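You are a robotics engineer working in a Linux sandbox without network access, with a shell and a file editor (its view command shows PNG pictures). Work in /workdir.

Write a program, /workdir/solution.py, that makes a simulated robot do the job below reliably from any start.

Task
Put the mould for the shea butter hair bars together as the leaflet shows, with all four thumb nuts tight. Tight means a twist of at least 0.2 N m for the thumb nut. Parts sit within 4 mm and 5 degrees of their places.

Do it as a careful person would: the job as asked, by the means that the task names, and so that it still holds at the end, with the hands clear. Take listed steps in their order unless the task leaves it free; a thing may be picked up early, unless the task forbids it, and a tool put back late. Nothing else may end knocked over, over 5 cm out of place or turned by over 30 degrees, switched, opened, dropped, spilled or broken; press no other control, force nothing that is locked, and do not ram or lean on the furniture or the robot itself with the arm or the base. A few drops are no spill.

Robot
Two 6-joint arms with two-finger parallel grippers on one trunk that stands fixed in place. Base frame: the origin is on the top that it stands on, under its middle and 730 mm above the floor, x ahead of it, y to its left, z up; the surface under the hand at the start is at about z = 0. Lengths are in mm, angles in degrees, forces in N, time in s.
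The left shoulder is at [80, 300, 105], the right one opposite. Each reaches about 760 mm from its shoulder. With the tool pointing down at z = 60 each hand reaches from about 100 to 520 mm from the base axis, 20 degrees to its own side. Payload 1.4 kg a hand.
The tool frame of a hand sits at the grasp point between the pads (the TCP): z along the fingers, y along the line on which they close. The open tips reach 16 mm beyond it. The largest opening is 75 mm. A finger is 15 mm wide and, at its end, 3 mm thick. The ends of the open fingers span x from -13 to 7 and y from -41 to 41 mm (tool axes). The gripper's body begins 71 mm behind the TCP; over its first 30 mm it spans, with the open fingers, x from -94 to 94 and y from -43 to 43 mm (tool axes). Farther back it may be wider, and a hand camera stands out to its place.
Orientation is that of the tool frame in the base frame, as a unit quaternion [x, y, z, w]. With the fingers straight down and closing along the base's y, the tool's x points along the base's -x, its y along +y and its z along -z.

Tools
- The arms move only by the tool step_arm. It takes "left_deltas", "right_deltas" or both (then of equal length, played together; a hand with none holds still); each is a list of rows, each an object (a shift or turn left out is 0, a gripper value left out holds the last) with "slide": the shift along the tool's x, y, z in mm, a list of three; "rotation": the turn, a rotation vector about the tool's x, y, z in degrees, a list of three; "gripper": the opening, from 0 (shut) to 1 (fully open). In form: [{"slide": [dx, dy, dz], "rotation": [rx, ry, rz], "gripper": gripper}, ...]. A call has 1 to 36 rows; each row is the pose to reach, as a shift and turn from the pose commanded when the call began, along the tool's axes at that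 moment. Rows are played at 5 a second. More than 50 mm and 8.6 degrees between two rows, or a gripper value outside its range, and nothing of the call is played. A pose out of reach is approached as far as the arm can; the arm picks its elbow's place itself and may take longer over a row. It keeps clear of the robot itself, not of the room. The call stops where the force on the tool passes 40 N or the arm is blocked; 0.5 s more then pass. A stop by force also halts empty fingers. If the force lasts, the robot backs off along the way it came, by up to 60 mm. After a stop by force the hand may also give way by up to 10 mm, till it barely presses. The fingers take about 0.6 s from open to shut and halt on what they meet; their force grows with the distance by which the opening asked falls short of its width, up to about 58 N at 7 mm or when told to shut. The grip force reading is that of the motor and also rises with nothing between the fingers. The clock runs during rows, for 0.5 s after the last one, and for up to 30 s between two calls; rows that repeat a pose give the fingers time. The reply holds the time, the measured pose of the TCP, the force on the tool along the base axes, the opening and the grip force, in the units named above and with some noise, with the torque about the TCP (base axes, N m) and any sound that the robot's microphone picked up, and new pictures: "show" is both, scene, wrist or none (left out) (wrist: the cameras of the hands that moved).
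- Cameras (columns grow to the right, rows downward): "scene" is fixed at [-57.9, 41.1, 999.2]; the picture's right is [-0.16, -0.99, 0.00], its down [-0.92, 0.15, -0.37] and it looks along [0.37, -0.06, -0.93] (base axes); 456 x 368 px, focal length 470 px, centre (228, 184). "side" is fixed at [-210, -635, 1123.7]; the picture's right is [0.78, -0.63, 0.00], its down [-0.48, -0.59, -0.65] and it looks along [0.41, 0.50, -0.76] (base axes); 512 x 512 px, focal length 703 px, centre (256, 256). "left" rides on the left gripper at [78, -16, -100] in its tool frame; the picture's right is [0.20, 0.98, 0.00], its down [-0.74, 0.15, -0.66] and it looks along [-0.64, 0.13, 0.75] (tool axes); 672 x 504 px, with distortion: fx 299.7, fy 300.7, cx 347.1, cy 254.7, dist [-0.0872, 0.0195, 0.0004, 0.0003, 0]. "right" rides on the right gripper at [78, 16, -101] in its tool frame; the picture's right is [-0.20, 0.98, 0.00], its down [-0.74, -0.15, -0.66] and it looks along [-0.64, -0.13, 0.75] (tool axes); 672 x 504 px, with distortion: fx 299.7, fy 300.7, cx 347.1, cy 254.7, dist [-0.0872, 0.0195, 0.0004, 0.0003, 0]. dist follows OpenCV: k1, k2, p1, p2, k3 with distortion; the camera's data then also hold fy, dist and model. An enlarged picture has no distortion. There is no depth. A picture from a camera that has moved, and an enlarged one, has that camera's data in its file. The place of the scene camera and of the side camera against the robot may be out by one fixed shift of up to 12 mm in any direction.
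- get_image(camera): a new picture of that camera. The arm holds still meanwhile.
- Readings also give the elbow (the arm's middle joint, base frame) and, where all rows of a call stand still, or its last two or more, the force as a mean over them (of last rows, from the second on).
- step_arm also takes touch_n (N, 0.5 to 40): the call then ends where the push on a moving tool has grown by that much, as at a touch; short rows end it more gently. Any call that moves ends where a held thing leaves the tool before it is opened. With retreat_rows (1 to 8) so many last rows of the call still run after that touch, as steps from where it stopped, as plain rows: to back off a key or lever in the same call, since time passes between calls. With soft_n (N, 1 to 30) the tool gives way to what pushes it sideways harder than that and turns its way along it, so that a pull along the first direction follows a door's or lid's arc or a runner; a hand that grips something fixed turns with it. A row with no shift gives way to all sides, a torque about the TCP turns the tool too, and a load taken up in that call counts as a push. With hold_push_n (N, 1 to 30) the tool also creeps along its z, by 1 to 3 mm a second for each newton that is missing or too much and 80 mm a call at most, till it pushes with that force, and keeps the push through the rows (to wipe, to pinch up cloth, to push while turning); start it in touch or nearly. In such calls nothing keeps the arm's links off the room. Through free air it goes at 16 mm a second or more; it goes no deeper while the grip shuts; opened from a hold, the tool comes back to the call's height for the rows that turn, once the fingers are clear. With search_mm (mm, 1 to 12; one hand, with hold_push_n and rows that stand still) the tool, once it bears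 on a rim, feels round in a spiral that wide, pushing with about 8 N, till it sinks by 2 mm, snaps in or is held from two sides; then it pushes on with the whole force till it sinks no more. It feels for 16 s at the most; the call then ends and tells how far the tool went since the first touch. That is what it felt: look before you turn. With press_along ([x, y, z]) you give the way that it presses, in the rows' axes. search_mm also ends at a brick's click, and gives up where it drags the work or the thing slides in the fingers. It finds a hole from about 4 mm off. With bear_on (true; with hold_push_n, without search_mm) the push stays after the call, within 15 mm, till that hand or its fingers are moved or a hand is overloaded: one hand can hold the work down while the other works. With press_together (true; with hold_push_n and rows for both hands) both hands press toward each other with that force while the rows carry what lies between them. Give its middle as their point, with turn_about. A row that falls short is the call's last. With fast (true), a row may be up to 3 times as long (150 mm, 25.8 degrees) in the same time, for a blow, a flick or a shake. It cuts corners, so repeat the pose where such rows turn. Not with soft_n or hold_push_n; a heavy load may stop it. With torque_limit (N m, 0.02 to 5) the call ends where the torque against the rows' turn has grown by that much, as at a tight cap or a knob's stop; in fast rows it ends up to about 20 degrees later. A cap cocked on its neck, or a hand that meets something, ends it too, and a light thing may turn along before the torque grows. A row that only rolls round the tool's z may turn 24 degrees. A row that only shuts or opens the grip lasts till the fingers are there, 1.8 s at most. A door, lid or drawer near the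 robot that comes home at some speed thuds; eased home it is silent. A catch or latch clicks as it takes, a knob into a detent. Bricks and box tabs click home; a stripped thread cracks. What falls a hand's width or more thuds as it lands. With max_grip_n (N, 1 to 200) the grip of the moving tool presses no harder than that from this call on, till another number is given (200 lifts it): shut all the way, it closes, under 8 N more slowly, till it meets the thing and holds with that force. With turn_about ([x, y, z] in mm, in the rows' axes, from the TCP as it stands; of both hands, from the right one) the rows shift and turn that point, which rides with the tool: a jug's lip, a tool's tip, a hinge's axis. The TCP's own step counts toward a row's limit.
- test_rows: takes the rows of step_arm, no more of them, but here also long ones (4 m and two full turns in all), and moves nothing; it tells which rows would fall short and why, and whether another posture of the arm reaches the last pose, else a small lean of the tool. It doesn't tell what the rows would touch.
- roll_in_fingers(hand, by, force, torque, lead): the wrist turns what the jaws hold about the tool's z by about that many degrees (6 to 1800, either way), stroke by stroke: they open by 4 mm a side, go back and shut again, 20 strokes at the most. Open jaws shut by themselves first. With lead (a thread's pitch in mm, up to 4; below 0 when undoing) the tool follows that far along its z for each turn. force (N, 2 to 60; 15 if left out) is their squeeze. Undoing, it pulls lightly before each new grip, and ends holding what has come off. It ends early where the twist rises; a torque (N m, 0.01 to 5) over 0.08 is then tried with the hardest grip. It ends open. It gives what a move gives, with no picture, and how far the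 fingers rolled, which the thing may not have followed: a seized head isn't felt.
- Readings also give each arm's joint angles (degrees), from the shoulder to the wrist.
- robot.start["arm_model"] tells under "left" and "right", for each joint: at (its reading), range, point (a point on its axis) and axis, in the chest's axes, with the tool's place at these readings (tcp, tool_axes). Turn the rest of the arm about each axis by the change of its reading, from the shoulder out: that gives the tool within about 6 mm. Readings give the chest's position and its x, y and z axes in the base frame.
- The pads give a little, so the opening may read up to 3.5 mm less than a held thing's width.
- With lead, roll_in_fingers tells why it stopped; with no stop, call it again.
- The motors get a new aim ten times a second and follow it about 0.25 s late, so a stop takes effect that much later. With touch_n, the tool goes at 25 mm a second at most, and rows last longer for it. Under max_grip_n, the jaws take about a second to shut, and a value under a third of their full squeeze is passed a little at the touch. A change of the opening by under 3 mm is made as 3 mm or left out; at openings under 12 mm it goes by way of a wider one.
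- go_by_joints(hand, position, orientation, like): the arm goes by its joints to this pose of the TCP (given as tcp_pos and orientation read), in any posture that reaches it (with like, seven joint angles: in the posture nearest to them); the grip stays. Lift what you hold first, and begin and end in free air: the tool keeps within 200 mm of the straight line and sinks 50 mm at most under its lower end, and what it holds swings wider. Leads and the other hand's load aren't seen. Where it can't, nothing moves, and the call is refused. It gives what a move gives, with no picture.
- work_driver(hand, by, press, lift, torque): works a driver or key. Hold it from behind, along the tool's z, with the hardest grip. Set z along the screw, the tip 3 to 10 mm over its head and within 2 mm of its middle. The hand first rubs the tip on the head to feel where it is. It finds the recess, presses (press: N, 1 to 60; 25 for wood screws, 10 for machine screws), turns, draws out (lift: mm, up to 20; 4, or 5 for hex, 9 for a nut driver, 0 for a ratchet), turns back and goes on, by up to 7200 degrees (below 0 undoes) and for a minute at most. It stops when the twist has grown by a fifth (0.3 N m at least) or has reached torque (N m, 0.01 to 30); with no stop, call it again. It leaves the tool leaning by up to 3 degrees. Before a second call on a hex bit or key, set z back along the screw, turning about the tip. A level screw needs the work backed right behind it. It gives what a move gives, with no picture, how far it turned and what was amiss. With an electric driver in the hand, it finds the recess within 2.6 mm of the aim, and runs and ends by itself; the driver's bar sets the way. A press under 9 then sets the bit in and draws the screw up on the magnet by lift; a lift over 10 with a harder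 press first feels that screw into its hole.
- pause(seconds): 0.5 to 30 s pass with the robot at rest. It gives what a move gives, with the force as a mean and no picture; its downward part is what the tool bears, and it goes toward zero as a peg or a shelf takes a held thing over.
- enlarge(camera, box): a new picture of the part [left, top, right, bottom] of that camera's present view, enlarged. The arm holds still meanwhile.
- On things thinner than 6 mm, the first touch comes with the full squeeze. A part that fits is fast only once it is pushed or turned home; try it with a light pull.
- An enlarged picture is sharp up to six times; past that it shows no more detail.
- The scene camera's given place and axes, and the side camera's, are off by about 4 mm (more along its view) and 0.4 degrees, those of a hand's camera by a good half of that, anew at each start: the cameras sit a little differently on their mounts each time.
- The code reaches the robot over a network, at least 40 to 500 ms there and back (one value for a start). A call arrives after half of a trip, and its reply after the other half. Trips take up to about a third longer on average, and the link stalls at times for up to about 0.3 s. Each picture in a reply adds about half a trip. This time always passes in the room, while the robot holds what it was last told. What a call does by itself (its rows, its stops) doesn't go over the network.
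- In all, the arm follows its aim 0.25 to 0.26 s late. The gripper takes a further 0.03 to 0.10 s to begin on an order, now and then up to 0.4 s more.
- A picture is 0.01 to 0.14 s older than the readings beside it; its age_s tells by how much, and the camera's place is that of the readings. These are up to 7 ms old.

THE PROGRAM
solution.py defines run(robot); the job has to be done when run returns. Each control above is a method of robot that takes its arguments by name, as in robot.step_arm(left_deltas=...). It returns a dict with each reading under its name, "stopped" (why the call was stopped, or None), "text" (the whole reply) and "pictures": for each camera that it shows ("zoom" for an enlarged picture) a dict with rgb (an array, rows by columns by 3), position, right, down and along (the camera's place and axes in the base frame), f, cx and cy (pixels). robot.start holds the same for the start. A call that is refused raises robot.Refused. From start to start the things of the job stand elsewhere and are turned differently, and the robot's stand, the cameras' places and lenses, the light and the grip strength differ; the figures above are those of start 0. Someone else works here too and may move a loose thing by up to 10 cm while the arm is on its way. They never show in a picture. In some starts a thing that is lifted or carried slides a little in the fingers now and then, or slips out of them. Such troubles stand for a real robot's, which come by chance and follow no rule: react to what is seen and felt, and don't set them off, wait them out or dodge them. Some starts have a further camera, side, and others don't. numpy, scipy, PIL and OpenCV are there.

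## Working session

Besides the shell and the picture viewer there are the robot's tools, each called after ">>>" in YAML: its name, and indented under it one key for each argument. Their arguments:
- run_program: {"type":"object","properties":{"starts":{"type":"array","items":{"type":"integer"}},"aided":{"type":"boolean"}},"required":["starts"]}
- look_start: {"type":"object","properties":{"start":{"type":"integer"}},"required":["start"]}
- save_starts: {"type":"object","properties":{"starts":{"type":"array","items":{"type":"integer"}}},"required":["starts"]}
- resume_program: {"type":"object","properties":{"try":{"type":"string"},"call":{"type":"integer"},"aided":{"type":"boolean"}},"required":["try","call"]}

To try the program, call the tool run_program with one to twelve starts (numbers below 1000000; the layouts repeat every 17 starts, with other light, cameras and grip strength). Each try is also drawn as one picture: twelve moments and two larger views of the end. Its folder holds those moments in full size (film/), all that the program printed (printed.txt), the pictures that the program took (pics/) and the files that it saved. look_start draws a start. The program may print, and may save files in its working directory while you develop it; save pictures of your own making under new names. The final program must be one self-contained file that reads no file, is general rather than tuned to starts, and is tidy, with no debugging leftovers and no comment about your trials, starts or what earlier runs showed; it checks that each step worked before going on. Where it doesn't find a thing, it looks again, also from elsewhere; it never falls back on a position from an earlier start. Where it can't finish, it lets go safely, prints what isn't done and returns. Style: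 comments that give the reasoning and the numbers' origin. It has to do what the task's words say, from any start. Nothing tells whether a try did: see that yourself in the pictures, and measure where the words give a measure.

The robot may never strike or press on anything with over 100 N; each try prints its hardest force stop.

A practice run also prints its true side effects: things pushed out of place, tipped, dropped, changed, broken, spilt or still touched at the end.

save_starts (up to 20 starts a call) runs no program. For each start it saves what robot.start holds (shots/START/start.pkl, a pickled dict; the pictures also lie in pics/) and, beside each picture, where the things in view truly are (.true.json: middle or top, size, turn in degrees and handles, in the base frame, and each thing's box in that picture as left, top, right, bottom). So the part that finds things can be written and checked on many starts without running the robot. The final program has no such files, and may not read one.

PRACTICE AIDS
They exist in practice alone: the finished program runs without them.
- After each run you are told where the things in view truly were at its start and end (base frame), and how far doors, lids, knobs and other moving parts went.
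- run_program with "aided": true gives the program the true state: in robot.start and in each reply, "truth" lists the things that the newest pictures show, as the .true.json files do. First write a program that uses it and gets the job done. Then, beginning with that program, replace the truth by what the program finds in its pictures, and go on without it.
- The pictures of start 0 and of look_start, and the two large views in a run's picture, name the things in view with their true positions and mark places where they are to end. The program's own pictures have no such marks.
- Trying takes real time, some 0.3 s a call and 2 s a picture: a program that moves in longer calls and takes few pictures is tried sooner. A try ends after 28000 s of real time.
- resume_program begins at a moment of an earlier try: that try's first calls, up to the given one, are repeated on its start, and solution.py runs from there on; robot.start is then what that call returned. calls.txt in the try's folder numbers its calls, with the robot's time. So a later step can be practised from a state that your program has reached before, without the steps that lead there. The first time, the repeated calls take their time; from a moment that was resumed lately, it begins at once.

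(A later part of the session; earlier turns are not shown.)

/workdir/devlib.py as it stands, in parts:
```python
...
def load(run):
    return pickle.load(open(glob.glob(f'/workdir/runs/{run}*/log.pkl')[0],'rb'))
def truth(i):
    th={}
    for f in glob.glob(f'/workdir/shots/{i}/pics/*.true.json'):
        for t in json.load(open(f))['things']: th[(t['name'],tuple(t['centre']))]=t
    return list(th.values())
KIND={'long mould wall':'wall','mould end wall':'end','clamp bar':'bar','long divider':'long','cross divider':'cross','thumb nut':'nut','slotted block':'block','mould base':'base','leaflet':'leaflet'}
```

View /workdir/v/a.png

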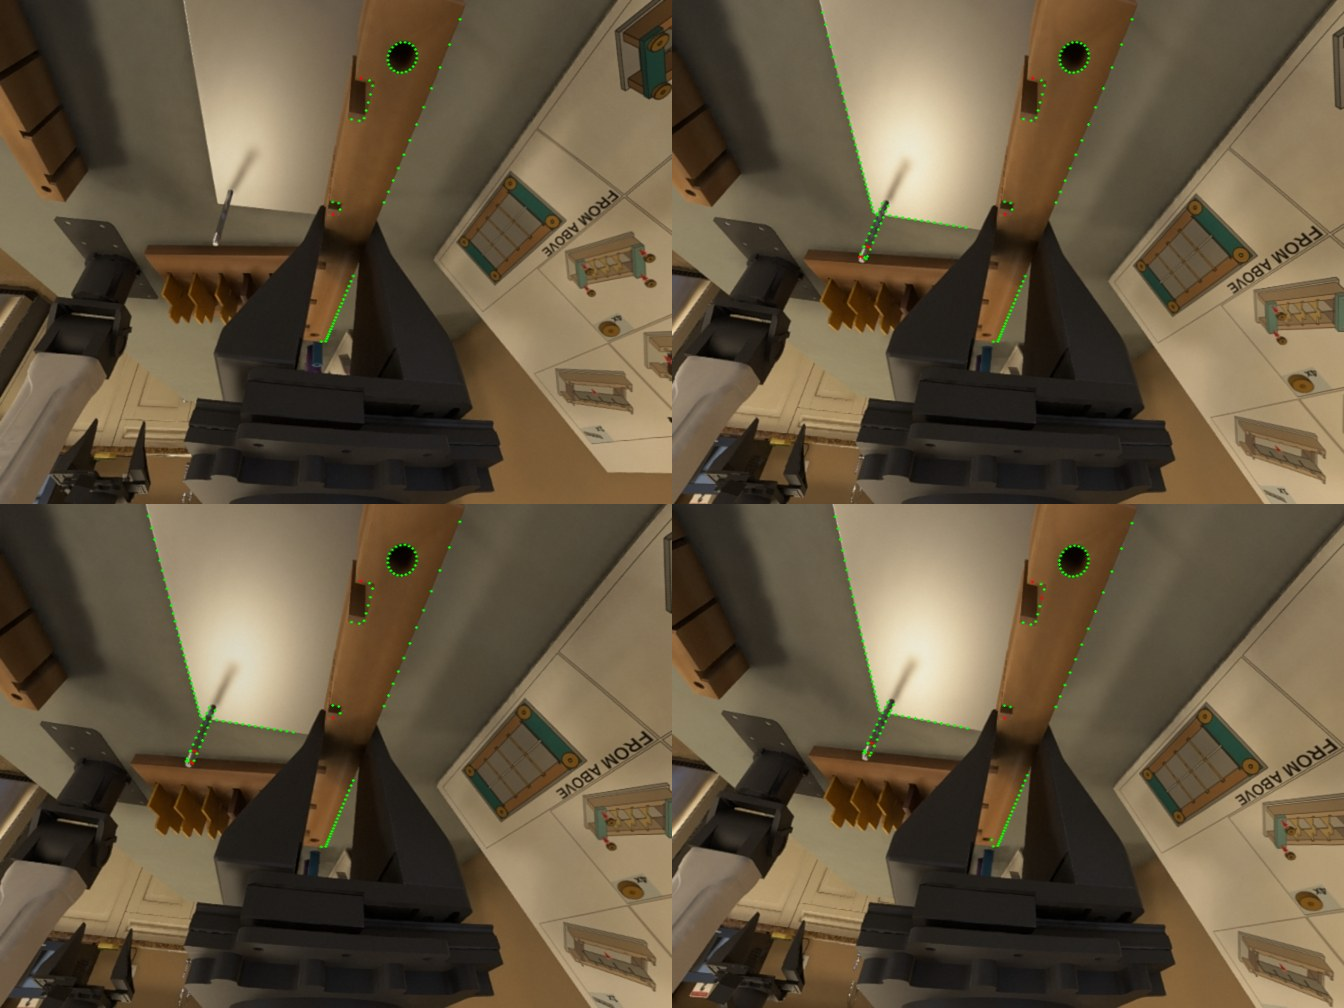

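View /workdir/runs/012_start6/film.png

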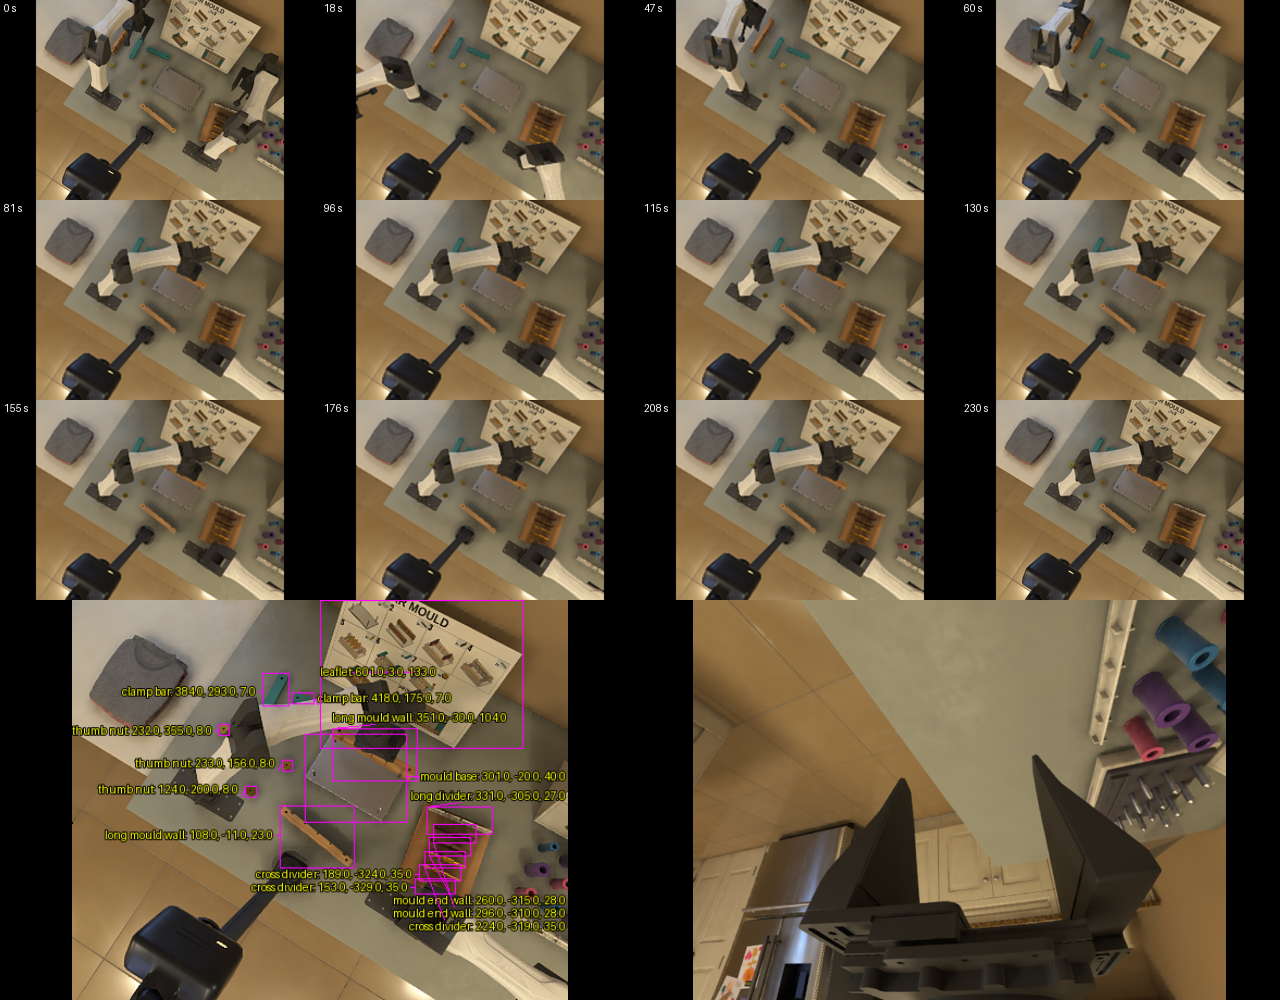

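```bash
cd /workdir && grep -v "in hand 0\.[0-3]" runs/012_start1/log.txt | cut -c1-150 | grep -v "view" | head -90; ls -l --time-style=full-iso runs/012_start*/ck0004.pkl runs/012_start*/log.pkl | cut -c30-; cat runs/012_start*/printed.txt | grep calls
```

```text
   4   17.6 CHECKPOINT wall
  10   23.8 plan wall left cost 1.1 spot 0 margin 6 grasp [-0.5  0.  41. ] [ 0.  0. -1.]
  15   48.8 near [-1.5 -1.5 -2.6] [-0.  -0.1 -0. ]
  17   52.9 at grasp [-1.2 -1.  -0.6] [-0.3  0.2 -0.1]
  19   56.2 at grasp [ 0.1 -0.  -0.9] [ 0.2 -0.1  0. ]
  24   71.8 in hand 2.2 mm 0.6 deg, match 0.87
  24   71.8 line up [ 5.2  3.9 -0. ] [-0.3 -5.  -0.5] height 23.4 worst 7.47 leeway 10.3
  26   74.7 in hand 1.5 mm 0.5 deg, match 0.99
  26   74.7 line up [-0.3  1.  -0. ] [ 0.   0.1 -0.4] height 5.5 worst 1.79 leeway 10.5
  28   78.3 in hand 0.8 mm 0.4 deg, match 0.99
  28   78.3 line up [ 0.1  0.2 -0. ] [-0.3  0.  -0.1] height 5.5 worst 0.39 leeway 10.6
  30   81.5 in hand 0.7 mm 0.3 deg, match 0.88
  30   81.5 dipped -1.4 [ 0.5 -0.3 65. ]
  32   84.1 in hand 0.4 mm 0.2 deg, match 0.87
  32   84.1 line up [ 0.2  1.1 -0. ] [-0.1  0.2 -0.2] height 3.4 worst 1.41 leeway 10.3
  34   87.5 in hand 0.7 mm 0.3 deg, match 0.99
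  34   87.5 line up [-0.1  0.4 -0. ] [-0.3  0.3  0.1] height 4.0 worst 0.56 leeway 10.3
  36   90.4 in hand 0.7 mm 0.3 deg, match 0.87
  36   90.4 dipped -1.3 [ 0.8 -0.1 64.9]
  38   93.1 in hand 0.5 mm 0.2 deg, match 0.99
  38   93.1 line up [ 1.2  1.  -0. ] [-0.3  0.4  0.1] height 4.5 worst 1.66 leeway 10.2
  40   96.5 in hand 0.6 mm 0.2 deg, match 0.93
  40   96.5 line up [-0.2  0.8 -0. ] [-0.4  0.7 -0.2] height 4.5 worst 1.18 leeway 10.2
  42  100.0 in hand 0.4 mm 0.2 deg, match 0.87
  42  100.0 line up [ 0.4  1.6 -0. ] [-0.3  0.7  0.1] height 4.1 worst 1.83 leeway 10.1
  44  103.5 line up [ 0.2  1.3 -0. ] [-0.5  0.8 -0.1] height 4.1 worst 1.47 leeway 10.0
  46  107.0 line up [ 0.2  0.7 -0. ] [-0.7  0.8  0. ] height 4.2 worst 0.78 leeway 10.1
  48  110.5 in hand 0.5 mm 0.2 deg, match 0.99
  48  110.5 line up [-0.4  1.3 -0. ] [-0.6  0.9  0. ] height 4.1 worst 1.39 leeway 10.1
  50  114.0 in hand 0.4 mm 0.1 deg, match 0.99
  50  114.0 line up [-0.3  1.  -0. ] [-0.6  0.9  0. ] height 3.8 worst 1.05 leeway 9.9
  52  117.5 line up [ 0.   1.4 -0. ] [-0.4  0.8 -0.1] height 3.7 worst 1.65 leeway 9.9
  54  121.0 line up [-0.1  0.9 -0. ] [-0.6  0.8  0.1] height 4.1 worst 1.13 leeway 10.0
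  56  124.5 in hand 0.5 mm 0.1 deg, match 0.99
  58  127.6 dipped -4.0 [ 1.4  0.2 60.5]
  60  133.4 lowered [ 0.4 -0.3 -1.7] -0.9
  63  138.2 placed [ 0.2  0.2 -1.4] [-0.3 -0.3  0.1] match 0.98
  63  138.2 CHECKPOINT wall
  63  138.2 plan wall left cost 3.8 spot 0 margin 6 grasp [ 5.9 -0.  42.4] [-0.3  0.  -0.9]
  68  150.9 near [2.4 3.4 1.9] [ 0.1  0.4 -0.4]
  70  154.6 at grasp [-0.5  1.2  0.5] [ 0.  -0.2  0.2]
  75  169.7 line up [ 4.1 -1.9 -0. ] [-4.7 -8.1  0.2] height 33.0 worst 4.87 leeway 19.1
  77  172.8 line up [ 0.   0.7 -0. ] [-0.2 -0.   0.2] height 9.0 worst 1.03 leeway 19.2
  79  176.3 line up [ 0.4 -1.6 -0. ] [-0.8  0.  -0. ] height 8.8 worst 1.65 leeway 19.1
  81  180.0 line up [-0.3 -0.7 -0. ] [-0.6  0.3  0.1] height 8.8 worst 0.90 leeway 19.1
  83  183.4 line up [-0.5 -0.4 -0. ] [-0.5  0.5  0. ] height 8.6 worst 0.73 leeway 18.9
  85  187.2 dipped -5.1 [ 0.5  0.3 59. ]
  87  193.2 lowered [-1.1 -0.   0.6] 0.9
  90  198.4 placed [-0.2 -0.   1.1] [-0.1 -0.2  0.2] match 0.94
  90  198.4 CHECKPOINT end
  90  198.4 plan end left cost 1.8 spot 0 margin 6 grasp [-3.3  0.  46. ] [ 0.2  0.  -1. ]
  95  209.3 near [-1.8  2.3 -1. ] [-0.6 -0.1 -0.1]
  97  213.2 at grasp [-0.3  3.  -4.2] [1.  0.1 0.3]
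  99  216.7 at grasp [-0.4  0.4 -4.4] [0.3 0.3 0.2]
 104  229.6 in hand 2.0 mm 0.3 deg, match 0.96
 104  229.6 line up [ 3.  -2.8 -0.2] [ -1.8 -14.3   0.6] height 60.2 worst 4.64 leeway 24.2
 106  233.3 line up [-1.2 -0.  -0. ] [-0.1 -0.1 -0. ] height 7.8 worst 1.22 leeway 24.0
 108  237.0 line up [ 0.9  0.  -0. ] [ 0.  -0.5  0.1] height 7.7 worst 1.00 leeway 24.0
 110  240.6 line up [-0.2  0.4 -0. ] [ 0.1 -0.2  0.1] height 8.0 worst 0.57 leeway 24.1
 112  244.1 in hand 3.4 mm 3.0 deg, match 0.91
 112  244.1 dipped -4.2 [ 0.7  0.  40.2]
 114  249.0 in hand 5.6 mm 5.0 deg, match 0.94
 114  249.0 lowered [-4.1  0.1  0.1] 4.5
 116  252.3 in hand 0.5 mm 1.4 deg, match 0.85
 116  252.3 lowered [-2.9  0.6 -0.9] -0.3
 119  257.6 placed [-0.7  0.1 -1.3] [-0.3 -0.2  0.6] match 0.95
 119  257.6 CHECKPOINT end
 119  257.6 plan end right cost 3.4 spot 0 margin 6 grasp [ 5.9 -0.  46.4] [-0.3  0.  -0.9]
 125  276.9 near [0.1 1.9 0.6] [-0.7 -0.5 -0.7]
 127  280.6 at grasp [ 1.3 -0.7  0.2] [-0.2 -0.3 -0.1]
 129  284.2 at grasp [0.2 0.6 0.2] [0.3 0.1 0. ]
 134  297.7 in hand 0.9 mm 0.6 deg, match 0.98
 134  297.7 line up [ 1.2 -9.9 -0.1] [ 0.8 -0.9  0.2] height 61.4 worst 10.13 leeway 14.4
 136  301.1 line up [-1.9  1.5 -0. ] [0.1 0.  0.4] height 3.5 worst 2.75 leeway 15.0
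 138  304.7 line up [-0.9 -0.5 -0. ] [-0.3 -0.4  0. ] height 3.5 worst 1.01 leeway 15.0
 140  308.2 line up [ 0.7  1.1 -0. ] [-0.  -0.8  0.1] height 3.4 worst 1.42 leeway 15.0
 142  311.7 line up [-0.3  0.7 -0. ] [-0.1 -0.5  0.1] height 3.9 worst 0.77 leeway 15.0
 144  315.2 line up [ 0.2  0.4 -0. ] [-0.1 -0.6 -0. ] height 4.0 worst 0.47 leeway 15.0
 146  318.1 dipped -3.4 [ 0.2  0.5 40.9]
 148  322.8 in hand 0.7 mm 0.9 deg, match 0.95
 148  322.8 TROUBLE the base is not where it was
 148  322.8 Traceback (most recent call last):
  File "solution.py", line 212, in dev_run
    try: body(Rec(robot))
         ~~~~^^^^^^^^^^^^
  File "solution.py", line 1830, in body
    j=Job(robot); j.park(); j.assemble()
                            ~~~~~~~~~~^^
  File "solution.py", line 1821, in assemble
    self.step(kind)
86 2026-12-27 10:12:31.472833022 +0000 runs/012_start0/ck0004.pkl
86 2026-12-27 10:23:51.221571945 +0000 runs/012_start0/log.pkl
85 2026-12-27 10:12:30.237611759 +0000 runs/012_start1/ck0004.pkl
38 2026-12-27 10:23:45.311385929 +0000 runs/012_start1/log.pkl
88 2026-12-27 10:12:31.464997484 +0000 runs/012_start6/ck0004.pkl
54 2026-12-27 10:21:11.919392817 +0000 runs/012_start6/log.pkl
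calls 147 time 334.3 cpu 32
calls 148 time 322.8 cpu 33
calls 114 time 229.2 cpu 26
```

```bash
cd /workdir && ls shots | tr '\n' ' '; python3 - <<'E'
import json,glob
for s in range(17):
    f=sorted(glob.glob(f'shots/{s}/pics/*scene.true.json'))
    if not f: continue
    d=json.load(open(f[0]))
    L=d if isinstance(d,list) else d.get('things',d)
    if s==0:
        for t in L: print(t)
    print(s,[ (t.get('middle'),t.get('turn')) for t in L if t['name']=='mould base'])
E
```

```text
0 1 10 11 12 13 14 15 16 2 3 4 5 6 7 8 9 {'name': 'long mould wall', 'centre': [338.0, 268.0, 23.0], 'size': [222.0, 20.0, 45.0], 'yaw': 92.0, 'tilt': 0, 'foot_top_z': [0.0, 45.0], 'box': [60, 180, 153, 210]}
{'name': 'mould end wall', 'centre': [361.0, -300.0, 28.0], 'size': [96.0, 8.0, 45.0], 'yaw': -114.0, 'tilt': 0, 'foot_top_z': [5.0, 50.0], 'box': [327, 138, 373, 158]}
{'name': 'clamp bar', 'centre': [133.0, -36.0, 7.0], 'size': [134.0, 28.0, 14.0], 'yaw': 103.0, 'tilt': 0, 'foot_top_z': [0.0, 14.0], 'box': [221, 249, 285, 285]}
{'name': 'long mould wall', 'centre': [398.0, 288.0, 23.0], 'size': [222.0, 20.0, 45.0], 'yaw': 88.0, 'tilt': 0, 'foot_top_z': [0.0, 45.0], 'box': [43, 159, 142, 185]}
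{'name': 'mould end wall', 'centre': [394.0, -314.0, 28.0], 'size': [96.0, 8.0, 45.0], 'yaw': -114.0, 'tilt': 0, 'foot_top_z': [5.0, 50.0], 'box': [330, 125, 375, 144]}
{'name': 'clamp bar', 'centre': [192.0, 126.0, 7.0], 'size': [134.0, 28.0, 14.0], 'yaw': -89.0, 'tilt': 0, 'foot_top_z': [0.0, 14.0], 'box': [141, 240, 205, 264]}
{'name': 'long divider', 'centre': [427.0, -329.0, 27.0], 'size': [166.0, 3.0, 44.0], 'yaw': -114.0, 'tilt': 0, 'foot_top_z': [5.0, 49.0], 'box': [318, 109, 393, 133]}
{'name': 'cross divider', 'centre': [262.0, -256.0, 35.0], 'size': [96.0, 3.0, 60.0], 'yaw': -114.0, 'tilt': 0, 'foot_top_z': [5.0, 65.0], 'box': [319, 183, 366, 200]}
{'name': 'cross divider', 'centre': [295.0, -271.0, 35.0], 'size': [96.0, 3.0, 60.0], 'yaw': -114.0, 'tilt': 0, 'foot_top_z': [5.0, 65.0], 'box': [322, 168, 368, 185]}
{'name': 'cross divider', 'centre': [328.0, -285.0, 35.0], 'size': [96.0, 3.0, 60.0], 'yaw': -114.0, 'tilt': 0, 'foot_top_z': [5.0, 65.0], 'box': [324, 154, 371, 171]}
{'name': 'thumb nut', 'centre': [92.0, 75.0, 8.0], 'size': [27.0, 27.0, 15.0], 'yaw': -82.0, 'tilt': 0, 'foot_top_z': [0.0, 15.0], 'box': [196, 287, 210, 301]}
{'name': 'thumb nut', 'centre': [225.0, 357.0, 8.0], 'size': [27.0, 27.0, 15.0], 'yaw': 3.0, 'tilt': 0, 'foot_top_z': [0.0, 15.0]}
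{'name': 'thumb nut', 'centre': [450.0, 322.0, 8.0], 'size': [27.0, 27.0, 15.0], 'yaw': -56.0, 'tilt': 0, 'foot_top_z': [0.0, 15.0], 'box': [70, 150, 83, 162]}
{'name': 'thumb nut', 'centre': [244.0, 305.0, 8.0], 'size': [27.0, 27.0, 15.0], 'yaw': 145.0, 'tilt': 0, 'foot_top_z': [0.0, 15.0], 'box': [81, 234, 95, 247]}
{'name': 'slotted block', 'centre': [345.0, -293.0, 8.0], 'size': [212.0, 184.0, 16.0], 'yaw': -24.0, 'tilt': 0, 'foot_top_z': [0.0, 16.0], 'box': [297, 111, 393, 212]}
{'name': 'small hair roller', 'centre': [385.0, -531.0, 31.0], 'size': [23.0, 22.0, 62.0], 'yaw': -180.0, 'tilt': 0, 'foot_top_z': [0.0, 62.0]}
0 []
1 []
2 []
3 []
4 []
5 []
6 []
7 []
8 []
9 []
10 []
11 []
12 []
13 []
14 []
15 []
16 []
```

```bash
cd /workdir && cat t11.py; cat dev_draw.py | head -40; cat devlib.py | head -40; grep -n "enlarge" r_exp5.py exp*.py | head
```

```text
# offline planning check: moves are teleports
from devlib import *
exec(open('solution.py').read())
def tele(arm,q): arm.q=np.array(q); arm.flange=arm.kinematics.forward(arm.q)
def go(self,postures,step=0,opening=None,free=True):
    tele(self,postures[-1]); self.opening=self.opening if opening is None else opening
Arm.go=go; Arm.allowed=lambda *a:True; Arm.regain=lambda s:None
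for d in sorted(glob.glob('runs/%s_*'%sys.argv[1]),key=lambda d:int(d.split('start')[1])):
    i=int(d.split('start')[1])
    if len(sys.argv)>2 and str(i) not in sys.argv[2:]: continue
    j=restore_job(sorted(glob.glob(d+'/ck*.pkl'))[0]); t0=time.time(); out=[]
    for kind in STEPS:
        n=0
        while j.free_places(kind) and n<12:
            n+=1; LOG.clear()
            try:
                part,arm,g,place,spot=j.plan(kind); G=GRASPS[kind].poses[g]; cost=[x for x in LOG if x[0]=='say'][-1][1].split()[4]
                j.withdraw(j.arms[arm is j.arms[0]]); T=part.pose()@G; op=Room(arm,[part]).opening_for(kind,T)
                j.travel(arm,Room(arm).column(shifted(T,GRASPS[kind].rises[g]*UP),op)[-1],op); tele(arm,arm.posture(shifted(T,16*UP))); arm.opening=part.shape.size[1]
                part.put(arm.tool,inverse(G),np.ones(6)); arm.held=part
                lean=-round(math.degrees(math.asin(G[2,0])))
                if spot is None:
                    opts=[place@flat_pose(0,0,0,y) for y in TURNS[kind]]; P=opts[j.bring(arm,[j.base.pose()@P for P in opts],ENTRY[kind]-place[2,3]+HOVER)]
                    part.put(j.base,P,np.ones(6))
                else: j.bring(arm,[spot],20); part.lie(spot,1,1)
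                arm.held=None
                out.append('%s%s%s:%s%s'%(kind[0],arm.name[0].upper(),'>' if spot is not None else '',cost,'/%d'%lean if lean else ''))
            except Trouble as e:
                out.append('!%s: %s'%(kind,e)); 
                for a in j.arms: a.held=None
                for p,P in zip([p for p in j.parts if p.kind==kind and p.parent is not j.base],j.free_places(kind)): p.put(j.base,P,np.ones(6))
    print(i,j.base.middle()[:2].round(),round(yaw_of(j.base.pose())),sum(l.known for l in j.leaflets),'%.0fs'%(time.time()-t0),' '.join(out))
def overlay(W,view,things=None,scale=1.0,crop=None):
    things=things or W.present(); keep=[(t.count,t.match,t.fill) for t in things]; judge(W,view,things); m=view.marks
    for t,k in zip(things,keep): t.count,t.match,t.fill=k
    im=cv2.resize(view.rgb,None,fx=scale,fy=scale,interpolation=cv2.INTER_CUBIC)
    for u,f in zip(m.pixels[m.on_edge],m.found[m.on_edge]):
        c=((u+0.5)*scale-0.5)*16
        cv2.circle(im,(int(c[0]),int(c[1])),12,(0,255,0) if f>.5 else (255,0,0),-1,cv2.LINE_AA,4)
    return im
import pickle,glob,json,sys,time
import numpy as np, cv2
np.set_printoptions(precision=2,suppress=True,linewidth=200)
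def load(run):
    return pickle.load(open(glob.glob(f'/workdir/runs/{run}*/log.pkl')[0],'rb'))
def truth(i):
    th={}
    for f in glob.glob(f'/workdir/shots/{i}/pics/*.true.json'):
        for t in json.load(open(f))['things']: th[(t['name'],tuple(t['centre']))]=t
    return list(th.values())
KIND={'long mould wall':'wall','mould end wall':'end','clamp bar':'bar','long divider':'long','cross divider':'cross','thumb nut':'nut','slotted block':'block','mould base':'base','leaflet':'leaflet'}
exp4.py:3:    ps=[[robot.enlarge(camera=cam,box=[j*w//n,i*h//n,(j+1)*w//n,(i+1)*h//n])['pictures']['zoom'] for j in range(n)] for i in range(n)]
exp_base.py:43:    r=robot.get_image(camera=cam) if box is None else robot.enlarge(camera=cam,box=list(box))
```

```bash
cd /workdir && python3 - <<'E'
from devlib import *
for s in range(17):
    T=truth(s)
    b=[t for t in T if t['name']=='mould base'][0]
    k=[t for t in T if t['name']=='slotted block']
    oth=[(t['name'][:14],t['centre'][:2],t['foot_top_z'][1]) for t in T if t['name'] not in KIND and t['foot_top_z'][1]>100]
    print(s,b['centre'],b['yaw'],b['size'],b['foot_top_z'],'block',k[0]['centre'][:2] if k else None,'tall',oth)
E
python3 - <<'E'
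import pickle
d=pickle.load(open('/workdir/shots/0/start.pkl','rb'))
for n in('left','right'): print(d['arm_model'][n]['point'][0])
for s in range(17):
    d=pickle.load(open(f'/workdir/shots/{s}/start.pkl','rb')); print(d['arm_model']['left']['point'][0],d['chest position'],end='; ')
E
python3 - <<'E'
from devlib import *
for f in sorted(glob.glob('/workdir/runs/*/log.pkl'))[:8]:
    L=pickle.load(open(f,'rb'))
    try:
        P=[x for x in L if isinstance(x,dict) and 'pic' in x and x.get('box') and x['cam'] in('left','right')]
        if P:
            p=P[0]; print(f,p['box'],p['pic']['rgb'].shape,{k:v for k,v in p['pic'].items() if k!='rgb'}); break
    except Exception as e: print(e)
E
```

```text
[60.0, 300.0, -40.9]
[60.0, -300.0, -40.9]
[60.0, 300.0, -40.9] [0.0, 0.0, 105.0]; [60.0, 300.0, -40.9] [-0.0, -0.1, 104.9]; [60.0, 300.0, -40.9] [0.0, 0.2, 105.1]; [60.0, 300.0, -40.9] [-0.1, -0.1, 105.0]; [60.0, 300.0, -40.9] [-0.1, -0.1, 105.0]; [60.0, 300.0, -40.9] [0.0, -0.0, 105.1]; [60.0, 300.0, -40.9] [0.1, -0.2, 105.1]; [60.0, 300.0, -40.9] [0.1, 0.0, 105.0]; [60.0, 300.0, -40.9] [-0.1, 0.0, 104.8]; [60.0, 300.0, -40.9] [-0.1, -0.0, 105.0]; [60.0, 300.0, -40.9] [-0.0, 0.0, 105.0]; [60.0, 300.0, -40.9] [0.1, 0.1, 105.2]; [60.0, 300.0, -40.9] [0.1, 0.0, 105.1]; [60.0, 300.0, -40.9] [-0.1, -0.2, 105.1]; [60.0, 300.0, -40.9] [-0.0, 0.2, 105.0]; [60.0, 300.0, -40.9] [0.0, -0.0, 105.0]; [60.0, 300.0, -40.9] [0.1, 0.3, 105.2]; /workdir/runs/005_start0/log.pkl (150, 0, 550, 300) (506, 672, 3) {'position': array([ 267.8, -240.7,  218.5]), 'right': array([ 0.59,  0.81, -0.02]), 'down': array([ 0.62, -0.43,  0.65]), 'along': array([ 0.51, -0.4 , -0.76]), 'f': 461.2, 'cx': 331.3, 'cy': 430.0, 'age_s': 0.11}Traceback (most recent call last):
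  File "<stdin>", line 4, in <module>
IndexError: list index out of range
```

```bash
cd /workdir && python3 - <<'E'
from devlib import *
for s in range(17):
    T=truth(s)
    b=[t for t in T if t['name']=='mould base']
    k=[t for t in T if t['name']=='slotted block']
    oth=[(t['name'][:14],t['centre'][:2],t['foot_top_z'][1]) for t in T if t['name'] not in KIND and t['foot_top_z'][1]>100]
    print(s,[(b['centre'],b['yaw'],b['size'],b['foot_top_z']) for b in b],'block',k[0]['centre'][:2] if k else None,'tall',oth)
E
python3 - <<'E'
from devlib import *
L=pickle.load(open('/workdir/runs/005_start0/log.pkl','rb'))
P=[x for x in L if isinstance(x,dict) and 'pic' in x]
for i,p in enumerate(P):
    if p['box'] and p['cam']!='scene': print(p['box'],p['pic']['rgb'].shape,{k:v for k,v in p['pic'].items() if k not in('rgb','position')},'prev',P[i-1]['pic']['along'],P[i-1]['pic']['cx'])
E
```

```text
0 [] block [345.0, -293.0] tall []
1 [] block None tall []
2 [] block None tall []
3 [] block [242.0, -360.0] tall []
4 [] block None tall []
5 [] block [290.0, -288.0] tall []
6 [] block [242.0, -317.0] tall []
7 [] block [323.0, -318.0] tall []
8 [] block [286.0, -420.0] tall []
9 [] block None tall []
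10 [] block [250.0, -258.0] tall []
11 [] block [287.0, -270.0] tall []
12 [] block None tall []
13 [] block None tall []
14 [] block [326.0, -223.0] tall []
15 [] block [301.0, -248.0] tall []
16 [] block None tall []
(150, 0, 550, 300) (506, 672, 3) {'right': array([ 0.59,  0.81, -0.02]), 'down': array([ 0.62, -0.43,  0.65]), 'along': array([ 0.51, -0.4 , -0.76]), 'f': 461.2, 'cx': 331.3, 'cy': 430.0, 'age_s': 0.11} prev [ 0.51 -0.4  -0.76] 347.1
(150, 0, 550, 300) (506, 672, 3) {'right': array([ 0.94, -0.35, -0.01]), 'down': array([-0.25, -0.7 ,  0.67]), 'along': array([-0.25, -0.62, -0.74]), 'f': 461.2, 'cx': 331.3, 'cy': 430.0, 'age_s': 0.103} prev [-0.25 -0.62 -0.74] 347.1
(150, 0, 550, 300) (506, 672, 3) {'right': array([-0.73,  0.68,  0.  ]), 'down': array([0.53, 0.56, 0.64]), 'along': array([ 0.43,  0.47, -0.77]), 'f': 461.2, 'cx': 331.3, 'cy': 430.0, 'age_s': 0.09} prev [ 0.43  0.47 -0.77] 347.1
```

```bash
cd /workdir && python3 - <<'E'
from devlib import *
import collections
c=collections.Counter()
for s in range(17):
    for t in truth(s): c[t['name'],t['foot_top_z'][1]]+=1
print(c)
E
python3 t11.py 008 2>&1 | cut -c1-260; ls runs/012_start1; cat runs/012_start1/printed.txt | tail -30
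```

```text
Counter({('thumb nut', 15.0): 68, ('cross divider', 65.0): 51, ('long mould wall', 45.0): 34, ('mould end wall', 50.0): 34, ('clamp bar', 14.0): 34, ('long divider', 49.0): 17, ('small hair roller', 62.0): 13, ('slotted block', 16.0): 10, ('large hair roller', 62.0): 6, ('leaflet', 265.0): 3, ('medium hair roller', 62.0): 2})
0 [303. -22.] 90 1 4s wL:1.3/10 wL:3.2/20 eR:0.7 eR:2.8/10 lR:2.0 cR:3.1/10 cR:3.2/10 cR:3.6/10 bR:3.3 bL:3.4/10 nL:3.2 nL:2.8 nR:3.8 nL:8.4
1 [299. 187.] 91 1 4s wL:1.1 wL:3.8/20 eL:1.8/10 eR:3.4/20 lL:3.0/10 cL:3.4/10 cL:3.6/10 cL:3.7/10 bL:2.9 bL:3.2 nL:3.2 nL:3.6 nL:3.8 nL:3.9
2 [285. 368.] 90 2 5s wL:0.6 wL:6.2/30 eL:0.4 eL>:14.4 eL:0.6 lL:1.2 cL:2.6/10 cL:2.6/10 cL:2.7/10 bL:3.0 bL:4.6 nL:3.0 nL:3.8 nL:4.8 nL>:13.0/-30 nL:3.3
3 [ 300. -115.] 90 1 4s wL:4.2/20 wL:6.2/20 eR:0.2 eR:0.8 lR:1.2 cR:2.9/10 cR:3.2 cR:3.9 bR:3.0/-10 bL:3.8 nL:3.5 nR:4.0 nR:4.4 nL:4.4
4 [298. 184.] 90 1 4s wL:0.7/-10 wL:1.4 eL:2.2/10 eR:3.3/20 lL:2.8/10 cL:4.3/10 cL:4.4/10 cL:4.4/10 bL:3.0 bL:9.1/10 nL:2.7 nL:2.9 nL:3.2 nL:3.9
5 [289. -15.] 90 1 4s wL:1.5/10 wL:1.9/10 eR:0.5 eR:2.3/10 lR:1.6 cR:3.1/10 cR:3.3/-30 cR:3.4 bL:4.6 bL:4.9/-20 nL:2.7 nL:3.7 nL:7.5 nL>:12.9/-50 nR:4.9
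6 [299.  -9.] 90 1 5s wL:2.3/10 wR:5.3/10 eR:0.4 eR:2.8/20 lR:1.6 cR:3.0/10 cR:3.9/-30 cR:7.4/-30 bL:3.5 bL:5.7/-20 nL:2.8 nL:3.3 nL:4.7 nL>:10.9/-40 nR:5.1
7 [307. -78.] 90 1 4s wL:2.3/10 wL:3.7/20 eR:0.5 eR:1.6/10 lR:1.8 cR:2.8/10 cR:2.9/10 cR:3.2/10 bR:5.0 bL:6.0/-40 nR:2.6 nR:4.4 nL:4.4 nL:6.2
8 [ 310. -127.] 90 1 4s wL:3.7/20 wR:4.5/20 eR:0.4 eR:1.0 lR:1.6 cR:2.7/10 cR:2.8/10 cR:3.0/10 bR:4.0 bL:4.4/10 nR:3.0 nR:3.3 nL:3.6 nL:7.7
calls.txt
ck0004.pkl
ck0063.pkl
ck0090.pkl
ck0119.pkl
film
film.png
log.pkl
log.txt
o0010.jpg
o0013.jpg
o0015.jpg
o0017.jpg
o0019.jpg
o0024.jpg
o0026.jpg
o0028.jpg
o0030.jpg
o0032.jpg
o0034.jpg
o0036.jpg
o0038.jpg
o0040.jpg
o0042.jpg
o0044.jpg
o0046.jpg
o0048.jpg
o0050.jpg
o0052.jpg
o0054.jpg
o0056.jpg
o0058.jpg
o0060.jpg
o0063.jpg
o0066.jpg
o0068.jpg
o0070.jpg
o0075.jpg
o0077.jpg
o0079.jpg
o0081.jpg
o0083.jpg
o0085.jpg
o0087.jpg
o0090.jpg
o0093.jpg
o0095.jpg
o0097.jpg
o0099.jpg
o0104.jpg
o0106.jpg
o0108.jpg
o0110.jpg
o0112.jpg
o0114.jpg
o0116.jpg
o0119.jpg
o0123.jpg
o0125.jpg
o0127.jpg
o0129.jpg
o0134.jpg
o0136.jpg
o0138.jpg
o0140.jpg
o0142.jpg
o0144.jpg
o0146.jpg
o0148.jpg
pics
printed.txt
solution.py
solution.py:507: RuntimeWarning: invalid value encountered in cast
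  at = (pixels / shrink + 0.5).astype(np.int32)
the base is not where it was
  ~~~~~~~~~~^^
  File "solution.py", line 1821, in assemble
    self.step(kind)
    ~~~~~~~~~^^^^^^
  File "solution.py", line 1811, in step
    self.insert(arm, place)
    ~~~~~~~~~~~^^^^^^^^^^^^
  File "solution.py", line 1787, in insert
    self.check(arm)
    ~~~~~~~~~~^^^^^
  File "solution.py", line 1726, in check
    self.sight(arm, self.base, self.base.family() + [arm.held])
    ~~~~~~~~~~^^^^^^^^^^^^^^^^^^^^^^^^^^^^^^^^^^^^^^^^^^^^^^^^^
  File "solution.py", line 1531, in sight
    raise Trouble(f"the {loose.kind} is not where it was")
<run_path>.Trouble: the base is not where it was

calls 148 time 322.8 cpu 33
```

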